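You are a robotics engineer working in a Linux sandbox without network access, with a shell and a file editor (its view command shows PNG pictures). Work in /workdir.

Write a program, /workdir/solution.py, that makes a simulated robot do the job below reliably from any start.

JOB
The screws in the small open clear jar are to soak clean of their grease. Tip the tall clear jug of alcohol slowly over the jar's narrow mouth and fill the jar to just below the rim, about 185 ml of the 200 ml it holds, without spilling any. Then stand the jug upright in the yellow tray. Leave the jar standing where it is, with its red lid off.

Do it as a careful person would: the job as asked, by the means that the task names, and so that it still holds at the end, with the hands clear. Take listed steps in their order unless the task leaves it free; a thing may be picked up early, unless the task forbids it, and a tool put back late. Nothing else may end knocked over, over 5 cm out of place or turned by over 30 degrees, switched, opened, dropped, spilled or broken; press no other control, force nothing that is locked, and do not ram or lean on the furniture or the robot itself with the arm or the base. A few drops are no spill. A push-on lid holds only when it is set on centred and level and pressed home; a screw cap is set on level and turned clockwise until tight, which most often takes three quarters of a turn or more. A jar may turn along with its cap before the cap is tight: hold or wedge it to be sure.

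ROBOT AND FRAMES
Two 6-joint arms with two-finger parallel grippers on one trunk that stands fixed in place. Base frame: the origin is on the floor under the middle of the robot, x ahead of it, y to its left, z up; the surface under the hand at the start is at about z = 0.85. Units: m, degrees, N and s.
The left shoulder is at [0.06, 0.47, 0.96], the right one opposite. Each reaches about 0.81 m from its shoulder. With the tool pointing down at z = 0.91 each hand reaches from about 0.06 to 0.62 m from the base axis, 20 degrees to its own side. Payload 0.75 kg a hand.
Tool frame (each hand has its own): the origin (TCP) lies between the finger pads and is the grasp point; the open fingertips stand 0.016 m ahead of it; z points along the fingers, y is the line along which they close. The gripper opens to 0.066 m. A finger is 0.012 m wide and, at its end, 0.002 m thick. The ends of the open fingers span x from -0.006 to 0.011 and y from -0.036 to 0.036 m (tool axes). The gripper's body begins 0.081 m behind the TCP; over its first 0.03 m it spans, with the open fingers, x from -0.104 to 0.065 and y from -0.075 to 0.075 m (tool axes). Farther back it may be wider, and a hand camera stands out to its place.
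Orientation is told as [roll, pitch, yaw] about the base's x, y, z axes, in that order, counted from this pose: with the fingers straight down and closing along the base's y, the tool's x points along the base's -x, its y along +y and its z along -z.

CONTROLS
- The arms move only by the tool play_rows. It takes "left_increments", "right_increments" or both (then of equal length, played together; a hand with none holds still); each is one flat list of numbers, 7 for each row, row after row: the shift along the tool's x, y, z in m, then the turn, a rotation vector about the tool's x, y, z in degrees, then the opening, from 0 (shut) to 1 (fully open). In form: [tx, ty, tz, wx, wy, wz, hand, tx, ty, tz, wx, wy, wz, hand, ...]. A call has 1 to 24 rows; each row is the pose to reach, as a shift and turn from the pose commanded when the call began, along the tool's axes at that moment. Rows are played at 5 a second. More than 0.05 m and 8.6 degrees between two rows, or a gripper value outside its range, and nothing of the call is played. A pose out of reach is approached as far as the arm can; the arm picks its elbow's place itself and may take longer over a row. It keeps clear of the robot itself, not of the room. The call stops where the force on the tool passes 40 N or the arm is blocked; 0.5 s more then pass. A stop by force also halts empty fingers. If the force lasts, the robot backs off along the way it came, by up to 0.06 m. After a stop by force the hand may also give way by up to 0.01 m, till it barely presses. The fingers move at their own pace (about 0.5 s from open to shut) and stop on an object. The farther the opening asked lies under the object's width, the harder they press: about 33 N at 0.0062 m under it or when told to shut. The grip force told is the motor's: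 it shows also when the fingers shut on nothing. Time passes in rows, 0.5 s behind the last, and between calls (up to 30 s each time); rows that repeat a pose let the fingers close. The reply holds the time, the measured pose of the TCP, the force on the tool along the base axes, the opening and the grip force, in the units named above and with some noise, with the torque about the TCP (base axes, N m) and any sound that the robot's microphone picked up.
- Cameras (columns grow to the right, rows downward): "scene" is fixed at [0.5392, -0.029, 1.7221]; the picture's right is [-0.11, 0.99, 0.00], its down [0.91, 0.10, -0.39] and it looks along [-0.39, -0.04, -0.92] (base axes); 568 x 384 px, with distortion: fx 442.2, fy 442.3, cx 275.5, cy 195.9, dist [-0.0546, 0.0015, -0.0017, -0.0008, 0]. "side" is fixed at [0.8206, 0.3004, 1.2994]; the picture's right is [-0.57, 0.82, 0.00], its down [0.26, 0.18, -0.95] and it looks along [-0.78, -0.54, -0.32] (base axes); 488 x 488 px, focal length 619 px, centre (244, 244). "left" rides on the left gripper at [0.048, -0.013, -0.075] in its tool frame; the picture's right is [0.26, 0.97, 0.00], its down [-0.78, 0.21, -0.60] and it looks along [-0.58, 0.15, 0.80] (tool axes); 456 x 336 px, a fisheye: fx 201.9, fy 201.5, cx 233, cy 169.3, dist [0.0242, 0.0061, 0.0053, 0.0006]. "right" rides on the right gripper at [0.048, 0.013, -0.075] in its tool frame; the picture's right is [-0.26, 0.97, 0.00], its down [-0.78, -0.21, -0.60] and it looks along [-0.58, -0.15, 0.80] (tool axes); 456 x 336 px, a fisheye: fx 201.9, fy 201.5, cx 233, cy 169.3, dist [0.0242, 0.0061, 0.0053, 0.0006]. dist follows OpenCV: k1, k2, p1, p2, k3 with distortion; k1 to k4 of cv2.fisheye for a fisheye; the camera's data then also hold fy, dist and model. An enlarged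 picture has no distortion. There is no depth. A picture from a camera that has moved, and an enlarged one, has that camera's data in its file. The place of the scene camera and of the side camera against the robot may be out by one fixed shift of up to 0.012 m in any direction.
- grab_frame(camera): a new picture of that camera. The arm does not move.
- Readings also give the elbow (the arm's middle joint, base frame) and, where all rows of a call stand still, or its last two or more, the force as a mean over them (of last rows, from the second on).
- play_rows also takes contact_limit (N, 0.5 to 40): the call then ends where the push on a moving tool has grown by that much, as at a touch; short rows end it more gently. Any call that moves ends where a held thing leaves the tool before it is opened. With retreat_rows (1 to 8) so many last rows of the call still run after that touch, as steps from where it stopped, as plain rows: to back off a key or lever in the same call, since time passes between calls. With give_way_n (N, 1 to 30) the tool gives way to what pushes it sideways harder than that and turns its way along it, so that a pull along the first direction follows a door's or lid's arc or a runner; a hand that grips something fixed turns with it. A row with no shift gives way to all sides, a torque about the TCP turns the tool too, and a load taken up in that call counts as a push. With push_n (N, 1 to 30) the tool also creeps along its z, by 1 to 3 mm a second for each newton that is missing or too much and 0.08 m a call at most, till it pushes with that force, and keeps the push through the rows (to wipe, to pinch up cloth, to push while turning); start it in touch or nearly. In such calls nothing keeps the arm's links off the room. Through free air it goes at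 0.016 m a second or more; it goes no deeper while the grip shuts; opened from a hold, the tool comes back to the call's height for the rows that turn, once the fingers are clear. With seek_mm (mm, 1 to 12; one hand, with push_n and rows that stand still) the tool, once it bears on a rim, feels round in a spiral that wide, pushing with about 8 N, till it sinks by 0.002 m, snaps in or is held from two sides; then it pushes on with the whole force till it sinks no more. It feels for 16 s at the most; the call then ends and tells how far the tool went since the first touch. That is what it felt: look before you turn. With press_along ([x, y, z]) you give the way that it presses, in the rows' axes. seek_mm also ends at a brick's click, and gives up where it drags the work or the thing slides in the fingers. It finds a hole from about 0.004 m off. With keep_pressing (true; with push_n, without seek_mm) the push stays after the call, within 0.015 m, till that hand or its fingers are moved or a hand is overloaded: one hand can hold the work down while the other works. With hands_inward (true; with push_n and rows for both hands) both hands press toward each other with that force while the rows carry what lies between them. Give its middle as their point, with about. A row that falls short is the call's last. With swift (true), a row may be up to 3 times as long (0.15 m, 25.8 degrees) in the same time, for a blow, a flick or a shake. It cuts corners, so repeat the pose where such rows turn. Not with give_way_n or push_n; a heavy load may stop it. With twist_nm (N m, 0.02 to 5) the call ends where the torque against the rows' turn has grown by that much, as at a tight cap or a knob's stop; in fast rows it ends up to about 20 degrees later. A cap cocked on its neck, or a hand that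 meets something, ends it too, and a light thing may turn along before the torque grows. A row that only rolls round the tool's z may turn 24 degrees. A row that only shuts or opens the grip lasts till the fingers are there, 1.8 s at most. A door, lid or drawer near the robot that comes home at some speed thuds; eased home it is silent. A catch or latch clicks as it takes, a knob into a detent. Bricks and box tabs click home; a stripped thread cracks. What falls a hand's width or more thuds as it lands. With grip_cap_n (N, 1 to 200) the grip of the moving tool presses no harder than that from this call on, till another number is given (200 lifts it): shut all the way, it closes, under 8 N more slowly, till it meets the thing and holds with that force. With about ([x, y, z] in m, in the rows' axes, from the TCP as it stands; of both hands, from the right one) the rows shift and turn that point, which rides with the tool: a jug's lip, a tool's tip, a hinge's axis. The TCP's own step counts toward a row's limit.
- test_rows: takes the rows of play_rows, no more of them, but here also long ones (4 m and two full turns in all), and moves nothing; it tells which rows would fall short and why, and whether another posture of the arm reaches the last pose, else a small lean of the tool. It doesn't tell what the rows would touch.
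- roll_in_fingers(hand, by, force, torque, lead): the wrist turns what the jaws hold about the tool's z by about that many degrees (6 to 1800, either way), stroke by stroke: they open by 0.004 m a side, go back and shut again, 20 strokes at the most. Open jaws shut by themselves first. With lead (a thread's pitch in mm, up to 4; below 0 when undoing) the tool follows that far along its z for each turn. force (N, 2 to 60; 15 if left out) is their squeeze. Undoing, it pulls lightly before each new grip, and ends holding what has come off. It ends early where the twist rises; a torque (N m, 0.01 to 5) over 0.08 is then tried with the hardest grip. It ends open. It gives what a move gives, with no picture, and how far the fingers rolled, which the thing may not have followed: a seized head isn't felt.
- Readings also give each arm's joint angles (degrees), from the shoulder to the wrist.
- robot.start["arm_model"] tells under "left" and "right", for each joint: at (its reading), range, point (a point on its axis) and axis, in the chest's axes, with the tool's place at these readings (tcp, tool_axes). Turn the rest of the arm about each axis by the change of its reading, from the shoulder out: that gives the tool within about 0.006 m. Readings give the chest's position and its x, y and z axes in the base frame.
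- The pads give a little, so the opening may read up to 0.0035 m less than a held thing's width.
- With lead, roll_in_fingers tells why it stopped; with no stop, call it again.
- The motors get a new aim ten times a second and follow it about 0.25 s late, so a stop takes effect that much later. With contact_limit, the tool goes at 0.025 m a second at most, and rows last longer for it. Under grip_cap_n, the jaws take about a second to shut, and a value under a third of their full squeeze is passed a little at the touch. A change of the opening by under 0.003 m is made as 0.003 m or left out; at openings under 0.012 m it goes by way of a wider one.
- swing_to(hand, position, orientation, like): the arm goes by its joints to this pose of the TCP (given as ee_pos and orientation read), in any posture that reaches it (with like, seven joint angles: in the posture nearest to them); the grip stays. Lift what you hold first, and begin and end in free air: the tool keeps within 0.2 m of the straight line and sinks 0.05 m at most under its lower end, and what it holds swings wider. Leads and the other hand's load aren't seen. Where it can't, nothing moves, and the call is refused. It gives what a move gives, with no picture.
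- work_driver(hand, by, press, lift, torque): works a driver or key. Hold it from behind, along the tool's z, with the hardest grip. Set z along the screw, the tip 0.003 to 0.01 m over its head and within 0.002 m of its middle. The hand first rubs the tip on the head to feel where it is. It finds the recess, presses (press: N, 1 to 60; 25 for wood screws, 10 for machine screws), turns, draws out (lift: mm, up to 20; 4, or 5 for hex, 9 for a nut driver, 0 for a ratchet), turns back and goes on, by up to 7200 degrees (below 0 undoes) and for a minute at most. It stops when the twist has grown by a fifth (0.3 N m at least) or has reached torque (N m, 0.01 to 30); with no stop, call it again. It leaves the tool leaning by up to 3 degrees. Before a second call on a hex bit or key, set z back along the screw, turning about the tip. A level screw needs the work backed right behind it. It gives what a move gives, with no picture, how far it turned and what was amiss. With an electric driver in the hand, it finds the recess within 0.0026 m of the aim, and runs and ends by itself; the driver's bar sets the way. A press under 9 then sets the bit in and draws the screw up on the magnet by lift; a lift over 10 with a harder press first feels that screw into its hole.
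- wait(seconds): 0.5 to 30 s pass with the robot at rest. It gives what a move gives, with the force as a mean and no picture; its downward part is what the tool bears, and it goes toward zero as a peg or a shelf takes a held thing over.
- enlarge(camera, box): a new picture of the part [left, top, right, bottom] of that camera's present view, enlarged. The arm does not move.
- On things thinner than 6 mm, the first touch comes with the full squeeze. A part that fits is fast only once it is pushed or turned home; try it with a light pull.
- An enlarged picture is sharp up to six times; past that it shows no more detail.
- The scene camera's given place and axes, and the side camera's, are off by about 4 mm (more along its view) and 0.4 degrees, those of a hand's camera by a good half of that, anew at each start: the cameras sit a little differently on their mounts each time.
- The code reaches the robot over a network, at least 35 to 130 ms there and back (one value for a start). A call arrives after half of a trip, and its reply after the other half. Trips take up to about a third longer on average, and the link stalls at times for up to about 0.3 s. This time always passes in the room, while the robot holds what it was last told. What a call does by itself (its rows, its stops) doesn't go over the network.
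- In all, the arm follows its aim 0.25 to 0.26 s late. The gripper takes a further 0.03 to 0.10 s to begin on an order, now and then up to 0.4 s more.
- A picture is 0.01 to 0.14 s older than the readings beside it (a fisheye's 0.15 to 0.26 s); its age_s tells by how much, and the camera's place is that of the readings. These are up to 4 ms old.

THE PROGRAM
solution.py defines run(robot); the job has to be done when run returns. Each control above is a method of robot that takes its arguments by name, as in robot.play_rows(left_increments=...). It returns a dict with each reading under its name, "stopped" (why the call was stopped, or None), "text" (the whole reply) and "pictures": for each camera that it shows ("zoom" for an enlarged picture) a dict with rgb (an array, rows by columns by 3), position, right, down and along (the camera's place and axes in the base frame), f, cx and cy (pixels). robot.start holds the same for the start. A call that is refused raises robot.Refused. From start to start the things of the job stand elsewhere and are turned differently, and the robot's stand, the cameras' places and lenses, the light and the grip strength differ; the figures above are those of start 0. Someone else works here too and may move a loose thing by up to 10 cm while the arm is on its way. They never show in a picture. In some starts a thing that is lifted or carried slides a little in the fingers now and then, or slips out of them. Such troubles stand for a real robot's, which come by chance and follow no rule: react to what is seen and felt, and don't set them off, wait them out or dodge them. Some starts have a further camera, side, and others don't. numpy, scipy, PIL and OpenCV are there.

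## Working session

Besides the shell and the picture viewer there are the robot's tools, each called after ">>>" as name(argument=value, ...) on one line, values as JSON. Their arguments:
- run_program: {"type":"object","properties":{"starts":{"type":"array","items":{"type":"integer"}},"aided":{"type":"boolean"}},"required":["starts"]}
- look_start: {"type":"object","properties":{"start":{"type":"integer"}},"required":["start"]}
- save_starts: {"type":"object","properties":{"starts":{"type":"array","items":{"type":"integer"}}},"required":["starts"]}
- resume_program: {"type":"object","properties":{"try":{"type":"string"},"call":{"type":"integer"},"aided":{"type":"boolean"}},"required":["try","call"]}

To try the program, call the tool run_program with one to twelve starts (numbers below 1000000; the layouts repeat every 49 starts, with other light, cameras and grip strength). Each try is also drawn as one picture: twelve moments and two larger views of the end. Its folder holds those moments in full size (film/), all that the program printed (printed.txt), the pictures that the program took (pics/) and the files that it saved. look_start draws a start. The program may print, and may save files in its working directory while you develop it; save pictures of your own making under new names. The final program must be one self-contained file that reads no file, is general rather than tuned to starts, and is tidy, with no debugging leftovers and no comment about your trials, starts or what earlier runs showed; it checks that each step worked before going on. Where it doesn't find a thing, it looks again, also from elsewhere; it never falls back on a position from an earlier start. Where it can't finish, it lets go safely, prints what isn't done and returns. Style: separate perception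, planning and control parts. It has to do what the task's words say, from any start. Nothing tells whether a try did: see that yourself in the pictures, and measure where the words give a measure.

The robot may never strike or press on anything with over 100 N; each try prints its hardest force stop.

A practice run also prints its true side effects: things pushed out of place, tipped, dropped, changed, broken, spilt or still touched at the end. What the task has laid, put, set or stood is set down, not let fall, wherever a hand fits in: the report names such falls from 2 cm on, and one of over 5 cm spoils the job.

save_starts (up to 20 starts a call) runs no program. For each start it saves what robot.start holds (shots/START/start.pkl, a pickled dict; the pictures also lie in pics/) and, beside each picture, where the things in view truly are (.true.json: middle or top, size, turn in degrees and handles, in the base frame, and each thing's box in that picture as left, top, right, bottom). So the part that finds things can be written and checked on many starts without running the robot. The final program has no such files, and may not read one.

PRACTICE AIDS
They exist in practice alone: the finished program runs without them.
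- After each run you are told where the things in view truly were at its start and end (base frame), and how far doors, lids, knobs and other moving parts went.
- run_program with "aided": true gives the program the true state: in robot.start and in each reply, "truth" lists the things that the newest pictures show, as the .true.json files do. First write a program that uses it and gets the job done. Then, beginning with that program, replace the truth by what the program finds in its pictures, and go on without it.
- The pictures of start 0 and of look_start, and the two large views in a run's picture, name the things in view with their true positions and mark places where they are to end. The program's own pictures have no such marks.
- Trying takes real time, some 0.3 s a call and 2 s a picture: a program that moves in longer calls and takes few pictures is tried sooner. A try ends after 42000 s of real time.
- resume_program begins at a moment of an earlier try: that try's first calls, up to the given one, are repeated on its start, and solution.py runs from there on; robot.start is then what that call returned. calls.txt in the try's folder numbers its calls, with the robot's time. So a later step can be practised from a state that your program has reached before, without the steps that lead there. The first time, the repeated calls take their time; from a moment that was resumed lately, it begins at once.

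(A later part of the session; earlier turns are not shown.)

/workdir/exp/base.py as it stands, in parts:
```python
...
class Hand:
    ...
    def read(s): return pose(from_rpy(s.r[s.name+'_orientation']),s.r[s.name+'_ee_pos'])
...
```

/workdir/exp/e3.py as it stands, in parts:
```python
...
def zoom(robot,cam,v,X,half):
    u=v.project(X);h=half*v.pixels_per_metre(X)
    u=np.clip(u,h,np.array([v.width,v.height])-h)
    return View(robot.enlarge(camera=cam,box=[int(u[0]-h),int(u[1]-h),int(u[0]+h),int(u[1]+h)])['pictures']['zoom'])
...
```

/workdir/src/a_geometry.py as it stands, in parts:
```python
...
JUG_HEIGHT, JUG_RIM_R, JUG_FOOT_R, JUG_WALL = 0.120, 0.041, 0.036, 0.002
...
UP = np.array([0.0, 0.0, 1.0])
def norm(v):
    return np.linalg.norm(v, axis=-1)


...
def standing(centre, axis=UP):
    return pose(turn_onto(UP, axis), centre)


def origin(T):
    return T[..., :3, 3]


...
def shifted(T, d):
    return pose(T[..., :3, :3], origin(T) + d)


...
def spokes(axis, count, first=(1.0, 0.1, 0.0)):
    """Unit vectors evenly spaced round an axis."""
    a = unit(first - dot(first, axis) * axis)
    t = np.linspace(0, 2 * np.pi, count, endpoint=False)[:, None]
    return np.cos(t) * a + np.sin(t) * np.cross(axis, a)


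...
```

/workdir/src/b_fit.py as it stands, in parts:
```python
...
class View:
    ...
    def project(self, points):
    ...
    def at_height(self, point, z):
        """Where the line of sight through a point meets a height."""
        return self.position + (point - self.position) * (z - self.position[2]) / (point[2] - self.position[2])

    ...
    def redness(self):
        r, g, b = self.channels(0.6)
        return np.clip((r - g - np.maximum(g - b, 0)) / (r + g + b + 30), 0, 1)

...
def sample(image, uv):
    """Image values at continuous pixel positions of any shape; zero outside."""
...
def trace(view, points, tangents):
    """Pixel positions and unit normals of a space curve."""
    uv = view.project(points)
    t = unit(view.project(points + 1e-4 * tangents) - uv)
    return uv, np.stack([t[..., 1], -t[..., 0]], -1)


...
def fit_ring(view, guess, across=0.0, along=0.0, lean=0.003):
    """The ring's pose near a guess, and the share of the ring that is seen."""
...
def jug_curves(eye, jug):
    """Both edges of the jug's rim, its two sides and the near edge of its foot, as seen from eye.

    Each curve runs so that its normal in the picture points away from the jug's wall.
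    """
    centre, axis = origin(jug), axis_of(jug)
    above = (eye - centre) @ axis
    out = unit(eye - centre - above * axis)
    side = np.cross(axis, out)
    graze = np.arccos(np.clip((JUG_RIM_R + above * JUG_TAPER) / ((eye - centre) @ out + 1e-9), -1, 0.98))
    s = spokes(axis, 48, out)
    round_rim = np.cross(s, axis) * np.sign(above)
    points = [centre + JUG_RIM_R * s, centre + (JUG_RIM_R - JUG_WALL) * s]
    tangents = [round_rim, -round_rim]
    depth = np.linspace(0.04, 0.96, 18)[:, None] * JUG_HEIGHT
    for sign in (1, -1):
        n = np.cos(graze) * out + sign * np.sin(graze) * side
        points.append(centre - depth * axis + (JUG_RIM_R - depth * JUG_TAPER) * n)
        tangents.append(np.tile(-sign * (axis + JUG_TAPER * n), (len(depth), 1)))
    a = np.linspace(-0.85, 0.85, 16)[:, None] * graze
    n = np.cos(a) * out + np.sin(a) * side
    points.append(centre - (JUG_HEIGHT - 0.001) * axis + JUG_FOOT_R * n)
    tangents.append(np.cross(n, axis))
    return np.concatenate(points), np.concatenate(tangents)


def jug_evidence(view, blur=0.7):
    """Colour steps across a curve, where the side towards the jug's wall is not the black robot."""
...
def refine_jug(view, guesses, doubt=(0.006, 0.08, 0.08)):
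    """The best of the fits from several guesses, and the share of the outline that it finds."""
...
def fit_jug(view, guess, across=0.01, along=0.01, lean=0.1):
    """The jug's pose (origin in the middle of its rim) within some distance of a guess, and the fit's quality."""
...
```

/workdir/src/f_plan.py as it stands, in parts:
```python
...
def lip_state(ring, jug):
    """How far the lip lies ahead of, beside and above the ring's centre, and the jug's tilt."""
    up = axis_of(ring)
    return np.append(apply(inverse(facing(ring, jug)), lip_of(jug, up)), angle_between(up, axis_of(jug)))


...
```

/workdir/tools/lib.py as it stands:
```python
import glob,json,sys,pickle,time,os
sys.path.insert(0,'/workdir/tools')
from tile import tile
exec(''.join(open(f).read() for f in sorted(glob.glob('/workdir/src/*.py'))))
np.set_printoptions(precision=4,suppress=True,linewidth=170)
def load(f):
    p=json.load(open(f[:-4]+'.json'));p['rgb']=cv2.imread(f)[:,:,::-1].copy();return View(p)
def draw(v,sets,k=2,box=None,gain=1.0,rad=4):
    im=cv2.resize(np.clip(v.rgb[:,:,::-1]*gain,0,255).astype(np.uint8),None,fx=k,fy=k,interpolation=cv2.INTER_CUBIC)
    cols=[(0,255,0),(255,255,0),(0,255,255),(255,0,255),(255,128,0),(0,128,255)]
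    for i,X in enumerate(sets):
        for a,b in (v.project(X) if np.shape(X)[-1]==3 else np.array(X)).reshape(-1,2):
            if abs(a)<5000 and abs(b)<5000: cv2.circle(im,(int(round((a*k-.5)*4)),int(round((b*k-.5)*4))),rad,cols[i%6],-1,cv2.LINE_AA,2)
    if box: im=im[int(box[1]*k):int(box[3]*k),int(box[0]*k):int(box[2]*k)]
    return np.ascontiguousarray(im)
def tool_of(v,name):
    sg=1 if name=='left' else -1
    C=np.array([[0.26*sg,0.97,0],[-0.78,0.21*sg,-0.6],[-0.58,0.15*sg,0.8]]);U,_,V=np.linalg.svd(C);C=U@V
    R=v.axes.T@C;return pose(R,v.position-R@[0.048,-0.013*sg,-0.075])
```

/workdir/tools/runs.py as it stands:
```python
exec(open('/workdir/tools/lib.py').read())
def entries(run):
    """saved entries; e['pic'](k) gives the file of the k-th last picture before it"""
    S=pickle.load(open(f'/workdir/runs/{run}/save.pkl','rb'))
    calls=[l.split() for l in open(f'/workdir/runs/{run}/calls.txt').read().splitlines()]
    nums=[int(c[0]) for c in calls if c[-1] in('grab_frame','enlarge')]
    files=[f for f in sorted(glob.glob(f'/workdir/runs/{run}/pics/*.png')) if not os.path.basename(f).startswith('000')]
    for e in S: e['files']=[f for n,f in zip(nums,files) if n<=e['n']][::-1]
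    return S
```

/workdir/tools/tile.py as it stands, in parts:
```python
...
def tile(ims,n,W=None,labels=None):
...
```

View /workdir/my/a.png

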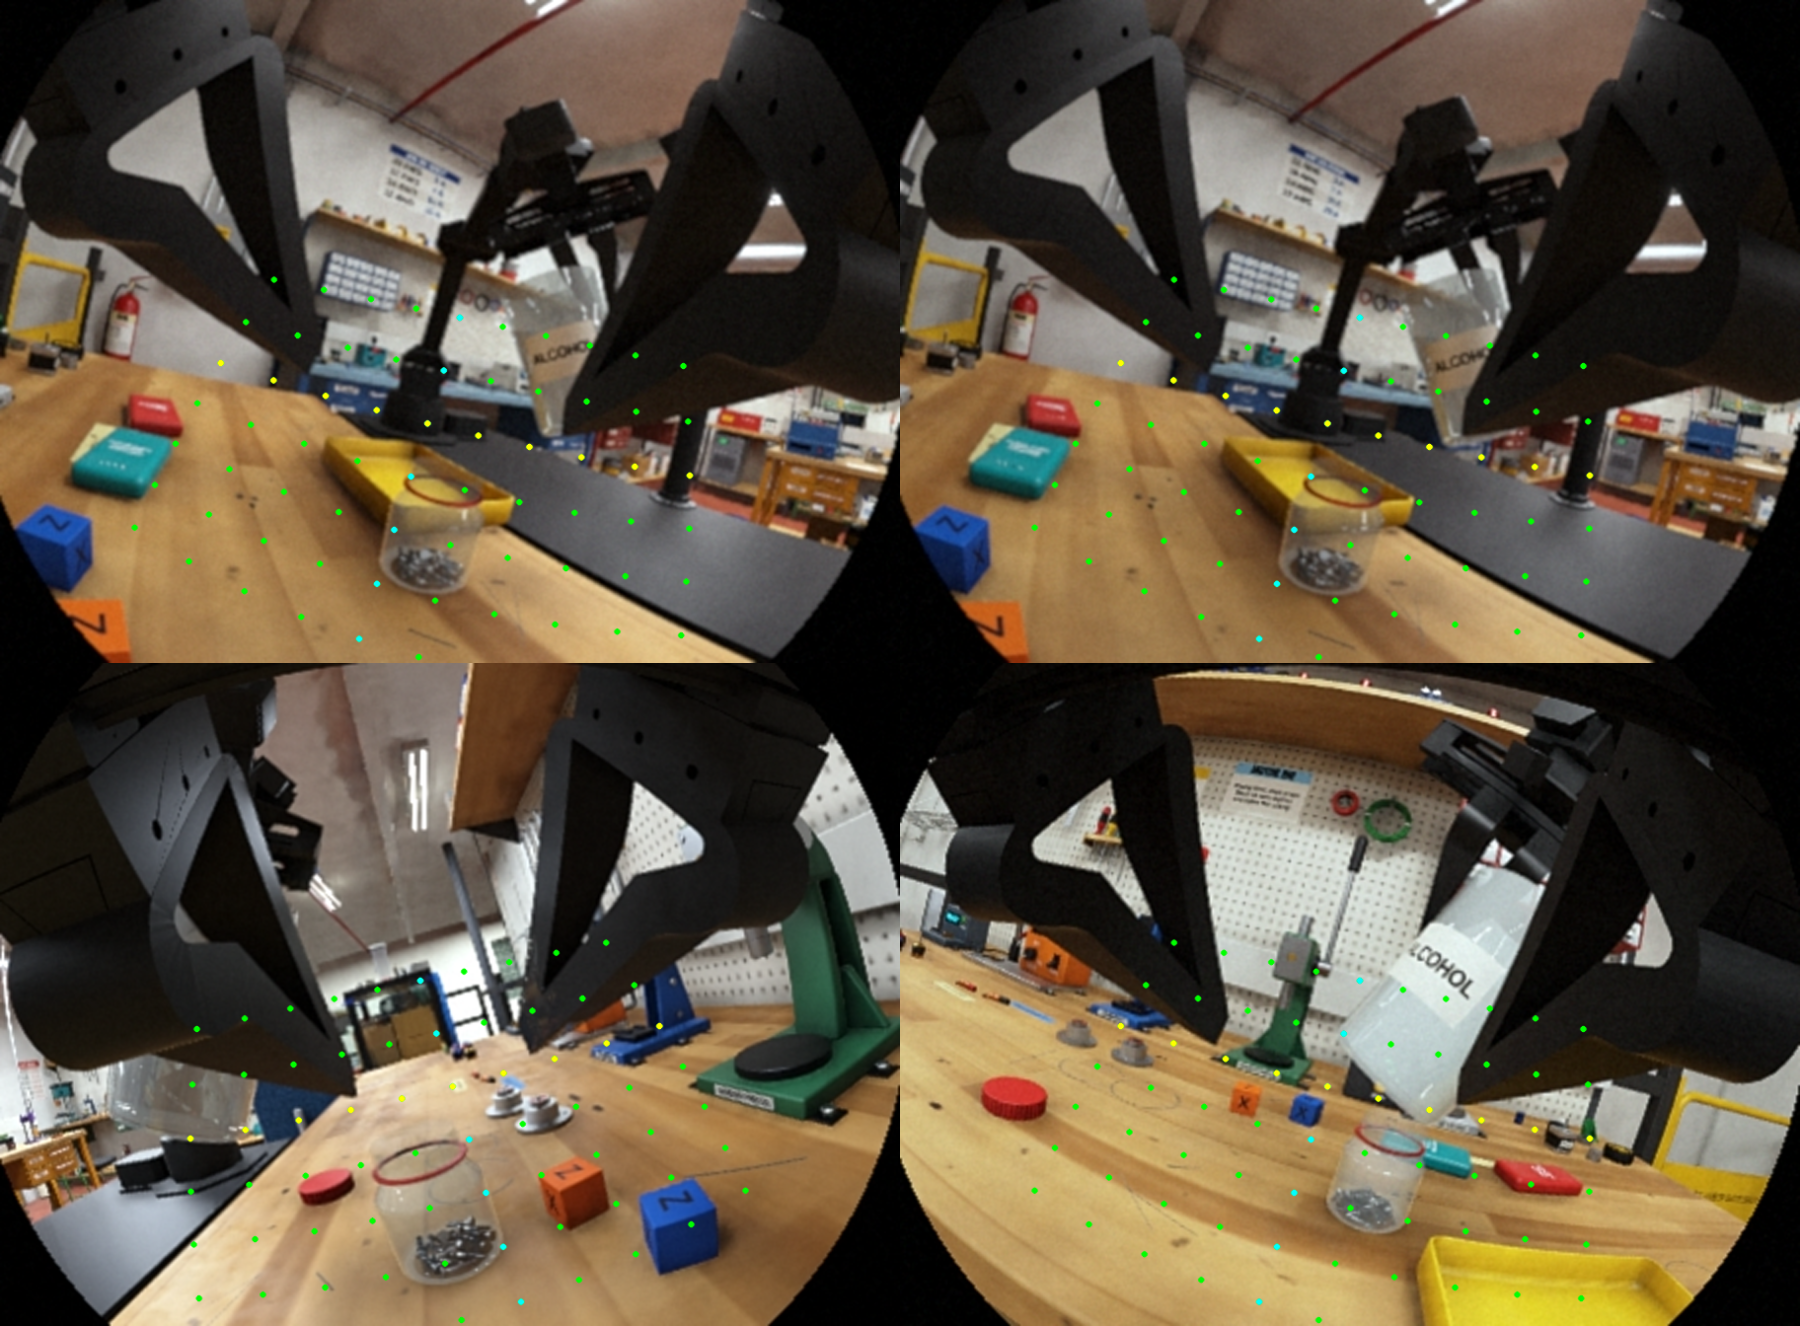

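```bash
cd /workdir && python - <<'E'
p='/workdir/src/b_fit.py';s=open(p).read()
s=s.replace('''    points = [centre + JUG_RIM_R * s, centre + (JUG_RIM_R - JUG_WALL) * s]
    tangents = [round_rim, -round_rim]
''','''    points, tangents = [centre + JUG_RIM_R * s], [round_rim]
    if above > 0.3 * norm(eye - centre):
        points, tangents = [*points, centre + (JUG_RIM_R - JUG_WALL) * s], [round_rim, -round_rim]
''')
s=s.replace('''"""Both edges of the jug's rim, its two sides and the near edge of its foot, as seen from eye.
''','''"""The jug's rim (seen from above, both its edges), its two sides and the near edge of its foot.
''')
open(p,'w').write(s)
E
cat > my/u2.py <<'E'
exec(open('tools/runs.py').read())
def st(s): return '[%5.1f %5.1f %5.1f %5.1f]'%(s[0]*1e3,s[1]*1e3,s[2]*1e3-15.5,s[3])
for run in ('008_start0','008_start2','008_start3'):
    S=entries(run);M=[e for e in S if e['kind']=='measure'];print(run)
    for e in M[:12]:
        v=load(e['files'][0]);J=[x for x in S if x['kind']=='fit_jug' and x['n']==e['n']][-1]
        jug,q=fit_jug(v,J['guess'],0.004,0.0,0.02);jug,q=refine_jug(v,[jug],(0.01,0.02,0.02))
        print('own',st(e['own']),'old',st(e['watched']),'new',st(lip_state(e['ring'],jug)),'%.2f'%q,'d %.1f'%(1e3*norm(v.position-origin(e['ring']))))
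E
python my/u2.py
```

```text
008_start0
own [ 10.8  -3.0  52.8  45.0] old [  8.0  -1.7  58.0  45.3] new [  7.1   3.6  57.9  45.2] 0.35 d 284.3
own [  9.5   0.6  32.4  48.0] old [  5.8   9.1  37.6  47.8] new [  5.9   9.1  37.6  47.8] 0.45 d 284.8
own [  4.8  -1.9  26.1  50.1] old [  4.2   9.8  25.8  50.7] new [  3.9   7.7  25.5  50.7] 0.51 d 284.5
own [  1.3  -4.9  24.3  58.8] old [  1.2  12.2  23.4  58.3] new [ -0.2   6.3  22.9  58.3] 0.47 d 284.5
own [ -2.0  -1.9  21.5  61.7] old [ -1.3  14.1  20.6  60.9] new [ -3.0   7.8  20.1  60.9] 0.45 d 283.8
own [ -1.4  -1.5  16.9  64.3] old [ -0.3  15.9  15.8  63.7] new [ -2.6  11.2  15.0  63.8] 0.44 d 283.7
own [ -6.2  -1.4  13.9  67.6] old [ -5.5  15.6  13.1  66.8] new [ -8.0  12.3  12.9  66.8] 0.44 d 284.0
own [ -8.4  -3.5  10.2  69.4] old [ -8.1  12.5   9.8  68.2] new [-10.0   9.4   9.5  68.4] 0.42 d 283.4
own [ -5.4  -3.0  11.3  70.7] old [ -4.5  11.8  11.2  68.9] new [ -7.3   9.1  10.3  69.3] 0.43 d 283.2
own [ -7.7  -2.9  11.9  72.4] old [ -6.7   5.5  12.0  70.5] new [ -9.9  10.8  10.2  71.1] 0.43 d 283.3
own [ -8.9  -3.3  10.0  71.6] old [ -6.9  14.2  10.5  71.6] new [-10.2   9.3   9.4  72.2] 0.43 d 283.0
own [ -6.8  -2.4   8.3  72.2] old [ -8.4   7.8  10.8  73.6] new [ -2.2 -27.2   0.4  74.4] 0.43 d 282.7
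008_start2
own [ 25.2  10.2  42.8  47.3] old [ 23.5   5.6  47.2  47.4] new [ 23.7   8.0  45.3  48.5] 0.44 d 315.5
own [  7.1   7.9  33.8  51.3] old [  6.0  -2.1  33.2  51.2] new [  5.9  -1.7  32.9  51.4] 0.53 d 315.6
own [  5.9   5.1  24.4  52.0] old [  4.9  -4.3  24.0  51.9] new [  4.7  -3.6  23.8  52.0] 0.57 d 315.6
own [  4.4   6.4  17.7  61.5] old [  2.8  -3.2  17.2  60.8] new [  2.7  -2.9  17.1  60.9] 0.56 d 315.0
own [  0.3   6.5  16.5  63.2] old [ -0.4  -2.8  15.8  63.2] new [ -0.4  -2.5  15.7  63.3] 0.55 d 315.1
own [ -1.6   5.5  15.4  66.3] old [ -2.6  -3.7  14.7  66.2] new [ -2.7  -3.5  14.6  66.4] 0.57 d 315.2
own [ -2.7   6.8  14.4  69.1] old [ -4.0  -3.4  13.8  69.1] new [ -4.0  -2.9  13.7  69.2] 0.58 d 315.4
own [ -3.5   8.0  14.1  71.3] old [ -5.8  -1.0  13.2  71.3] new [ -5.9  -0.5  13.1  71.4] 0.59 d 315.3
own [ -4.7   5.9  13.2  72.6] old [ -6.6  -4.9  12.2  72.5] new [ -6.7  -4.6  12.2  72.6] 0.60 d 315.4
own [ -5.5   7.7  13.3  74.1] old [ -7.5  -1.9  12.3  73.8] new [ -7.5  -1.3  12.2  73.9] 0.60 d 315.2
own [ -3.4   8.9   6.8  75.1] old [ -6.1  -2.5  10.2  75.1] new [ -1.0   7.4  12.0  74.9] 0.41 d 315.2
own [ -3.2   9.2   6.2  75.1] old [ -5.9  -2.8  10.3  75.1] new [ -6.0  -1.9  10.2  75.2] 0.62 d 315.1
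008_start3
own [ 12.5   2.6  59.6  40.6] old [ 13.1   0.8  57.4  40.9] new [ 11.7  -3.5  57.9  40.6] 0.43 d 234.3
own [  8.3   2.9  38.4  48.5] old [  8.3   1.8  37.9  48.1] new [  8.1   1.7  38.1  48.1] 0.39 d 233.9
own [  7.2   1.5  29.2  49.5] old [  7.4   0.9  29.1  50.2] new [  7.3   1.3  29.0  50.2] 0.39 d 233.9
own [  2.0   4.2  19.9  60.3] old [  2.9   3.0  18.0  59.6] new [  1.7  -1.2  19.0  59.4] 0.38 d 233.0
own [ -1.6   3.2  16.0  62.8] old [ -0.4   2.2  14.8  62.8] new [ -0.5   2.7  14.9  62.7] 0.34 d 233.1
own [ -2.8   1.9  13.8  65.7] old [ -2.1   0.4  12.5  66.3] new [ -3.5  -3.6  14.5  65.7] 0.33 d 233.0
own [ -5.2   3.2  13.8  69.1] old [ -3.4   1.7   9.0  70.0] new [ -5.0  -3.2  13.1  68.6] 0.33 d 233.2
own [ -6.5   4.4  16.3  71.5] old [ -5.5   3.7  10.7  71.5] new [ -5.7   5.6  12.2  70.5] 0.30 d 232.9
own [ -6.1   3.3  11.8  72.8] old [ -5.2   4.1   7.1  72.6] new [ -5.2   6.2   7.4  72.4] 0.31 d 233.0
own [ -6.2   3.1  11.6  72.7] old [ -4.5   2.8   9.6  71.2] new [ -5.2   5.3   7.4  72.5] 0.31 d 233.1
own [ -2.0   1.4  16.7  61.1] old [  2.5 -15.8  17.4  61.8] new [  0.9 -12.8  19.3  60.6] 0.28 d 232.6
```

```bash
cd /workdir && cat > my/u3.py <<'E'
exec(open('tools/runs.py').read())
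ims=[]
for run in ('008_start0','008_start2','008_start3','008_start4'):
    fs=sorted(glob.glob(f'runs/{run}/pics/*zoom.png'))[:2];s=run.split('start')[1]
    T={t['name']:t for t in json.load(open(f'shots/{s}/pics/000_scene.true.json'))['things']}
    jug=np.array(T['alcohol jug']['centre'])+[0,0,.06];jar=np.array(T['screw jar']['centre']);jar[2]=.917
    v=load(fs[0]);ring,q=fit_ring(v,standing(jar),0.02,0.0,0.005);c=v.at_height(origin(ring),.917);print(run,'ring z',origin(ring)[2],q)
    r=np.arange(0.022,0.031,0.00005);P=c+r[:,None,None]*spokes(UP,300);a=sample(v.rgb,v.project(P))
    red=sample(v.redness(),v.project(P)).mean(1);k=red>(red.max()+red[-1])/2;print('  ring',r[k].min(),r[k].max())
    v=load(fs[1]);J,q=fit_jug(v,standing(jug),0.025,0,0.005);c=v.at_height(origin(J),.97);print('  jug z',origin(J)[2],q)
    r=np.arange(0.036,0.045,0.00005);P=c+r[:,None,None]*spokes(UP,300);b=sample(v.rgb,v.project(P))
    g=np.abs(np.gradient(cv2.GaussianBlur(b,(0,0),2),axis=0)).sum(-1).mean(1);pk=[i for i in range(1,len(g)-1) if g[i]>=g[max(0,i-10):i+10].max()];print('  jug',[(round(r[i],5),round(g[i],2)) for i in pk])
    ims+=[np.clip(x[:,:,::-1],0,255).astype(np.uint8).copy() for x in(a,b)]
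cv2.imwrite('my/a.png',tile(ims,4,450))
E
python my/u3.py
```

```text
008_start0 ring z 0.9112926829962575 1.0
  ring 0.024600000000000073 0.028050000000000172
  jug z 0.985521160561731 0.7512380480766296
  jug [(np.float64(0.03625), np.float32(0.8)), (np.float64(0.03745), np.float32(0.69)), (np.float64(0.03985), np.float32(7.91)), (np.float64(0.04095), np.float32(5.96)), (np.float64(0.0419), np.float32(6.19)), (np.float64(0.0442), np.float32(1.02))]
008_start2 ring z 0.9118475183473904 1.0
  ring 0.024700000000000076 0.027900000000000168
  jug z 0.9854138008863407 0.7346975207328796
  jug [(np.float64(0.03655), np.float32(0.36)), (np.float64(0.0373), np.float32(0.56)), (np.float64(0.0398), np.float32(6.75)), (np.float64(0.0416), np.float32(8.2))]
008_start3 ring z 0.9086226189340839 1.0
  ring 0.024650000000000075 0.027900000000000168
  jug z 0.9867640268572916 0.7876468300819397
  jug [(np.float64(0.0367), np.float32(0.63)), (np.float64(0.03765), np.float32(0.64)), (np.float64(0.03985), np.float32(11.45)), (np.float64(0.0409), np.float32(7.57)), (np.float64(0.0419), np.float32(9.69)), (np.float64(0.04435), np.float32(1.32))]
008_start4 ring z 0.9086136379497483 1.0
  ring 0.024650000000000075 0.027900000000000168
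  jug z 0.9908396724271461 0.7676107883453369
  jug [(np.float64(0.0367), np.float32(0.39)), (np.float64(0.03795), np.float32(0.48)), (np.float64(0.0398), np.float32(7.79)), (np.float64(0.0418), np.float32(9.38)), (np.float64(0.0444), np.float32(0.46))]
```

```bash
cd /workdir && cat > my/u4.py <<'E'
exec(open('tools/runs.py').read())
data=[]
for run in ('008_start0','008_start2','008_start3','008_start4'):
    S=entries(run)
    for e in S:
        if e['kind']=='fit_jug' and e['q']>0.44:
            v=load(e['files'][0]);kind='hand' if v.fisheye else 'obs' if v.width==v.height else 'scene' if v.dist is None else None
            if kind and (kind!='obs' or run=='008_start2' or e['t']<190) : data.append((kind,v,e['fit']))
for k in('hand','obs','scene'): print(k,sum(d[0]==k for d in data))
JUG_RIM_R=0.042
for JUG_HEIGHT in (0.120,):
  for JUG_FOOT_R in (0.035,0.0355,0.036,0.0365,0.037,0.0375,0.038,0.039):
    JUG_TAPER=(JUG_RIM_R-JUG_FOOT_R)/JUG_HEIGHT
    q={}
    for kind,v,J in data:
        g=shifted(J,0.024*(origin(J)-v.position));j,s=refine_jug(v,[g],(0.01,0.05,0.05));q.setdefault(kind,[]).append(s)
    print(JUG_HEIGHT,JUG_FOOT_R,{k:round(np.mean(x),3) for k,x in q.items()})
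E
python my/u4.py
```

```text
hand 29
obs 20
scene 29
0.12 0.035 {'scene': np.float64(0.259), 'hand': np.float64(0.634), 'obs': np.float64(0.516)}
0.12 0.0355 {'scene': np.float64(0.262), 'hand': np.float64(0.637), 'obs': np.float64(0.52)}
0.12 0.036 {'scene': np.float64(0.263), 'hand': np.float64(0.639), 'obs': np.float64(0.523)}
0.12 0.0365 {'scene': np.float64(0.263), 'hand': np.float64(0.64), 'obs': np.float64(0.525)}
0.12 0.037 {'scene': np.float64(0.264), 'hand': np.float64(0.642), 'obs': np.float64(0.53)}
0.12 0.0375 {'scene': np.float64(0.265), 'hand': np.float64(0.642), 'obs': np.float64(0.53)}
0.12 0.038 {'scene': np.float64(0.271), 'hand': np.float64(0.643), 'obs': np.float64(0.532)}
0.12 0.039 {'scene': np.float64(0.271), 'hand': np.float64(0.641), 'obs': np.float64(0.531)}
```

```bash
cd /workdir && cat > my/u5.py <<'E'
exec(open('tools/runs.py').read())
from scipy.optimize import minimize
JUG_RIM_R=0.042;ims=[]
def setshape(f,h):
    global JUG_FOOT_R,JUG_HEIGHT,JUG_TAPER
    JUG_FOOT_R,JUG_HEIGHT=f,h;JUG_TAPER=(JUG_RIM_R-f)/h
for run,ks in (('008_start2',(0,1,2)),('008_start0',(1,2))):
    S=entries(run);M=[e for e in S if e['kind']=='measure']
    for k in ks:
        e=M[k];v=load(e['files'][0]);J=[x for x in S if x['kind']=='fit_jug' and x['n']==e['n']][-1]['fit']
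        out=[]
        for f in (0.035,0.036,0.037,0.038,0.039):
            setshape(f,0.12)
            j,q=fit_jug(v,shifted(J,0.024*(origin(J)-v.position)),0.004,0.008,0.05);j,q=refine_jug(v,[j],(0.02,0.05,0.05))
            ev=jug_evidence(v,0.9);out.append('%.3f'%ev(*trace(v,*jug_curves(v.position,j))).mean())
            if f==0.037 and k==ks[0]: ims.append(draw(v,[jug_curves(v.position,j)[0]],k=3,gain=170/np.percentile(v.rgb,85),rad=5)[::-1,::-1][:900])
        print(run,k,out)
cv2.imwrite('my/a.png',tile(ims,1,1368))
E
python my/u5.py
```

```text
008_start2 0 ['0.472', '0.474', '0.484', '0.482', '0.474']
008_start2 1 ['0.502', '0.514', '0.524', '0.535', '0.517']
008_start2 2 ['0.517', '0.520', '0.525', '0.514', '0.516']
008_start0 1 ['0.398', '0.416', '0.427', '0.406', '0.417']
008_start0 2 ['0.459', '0.459', '0.453', '0.475', '0.481']
```

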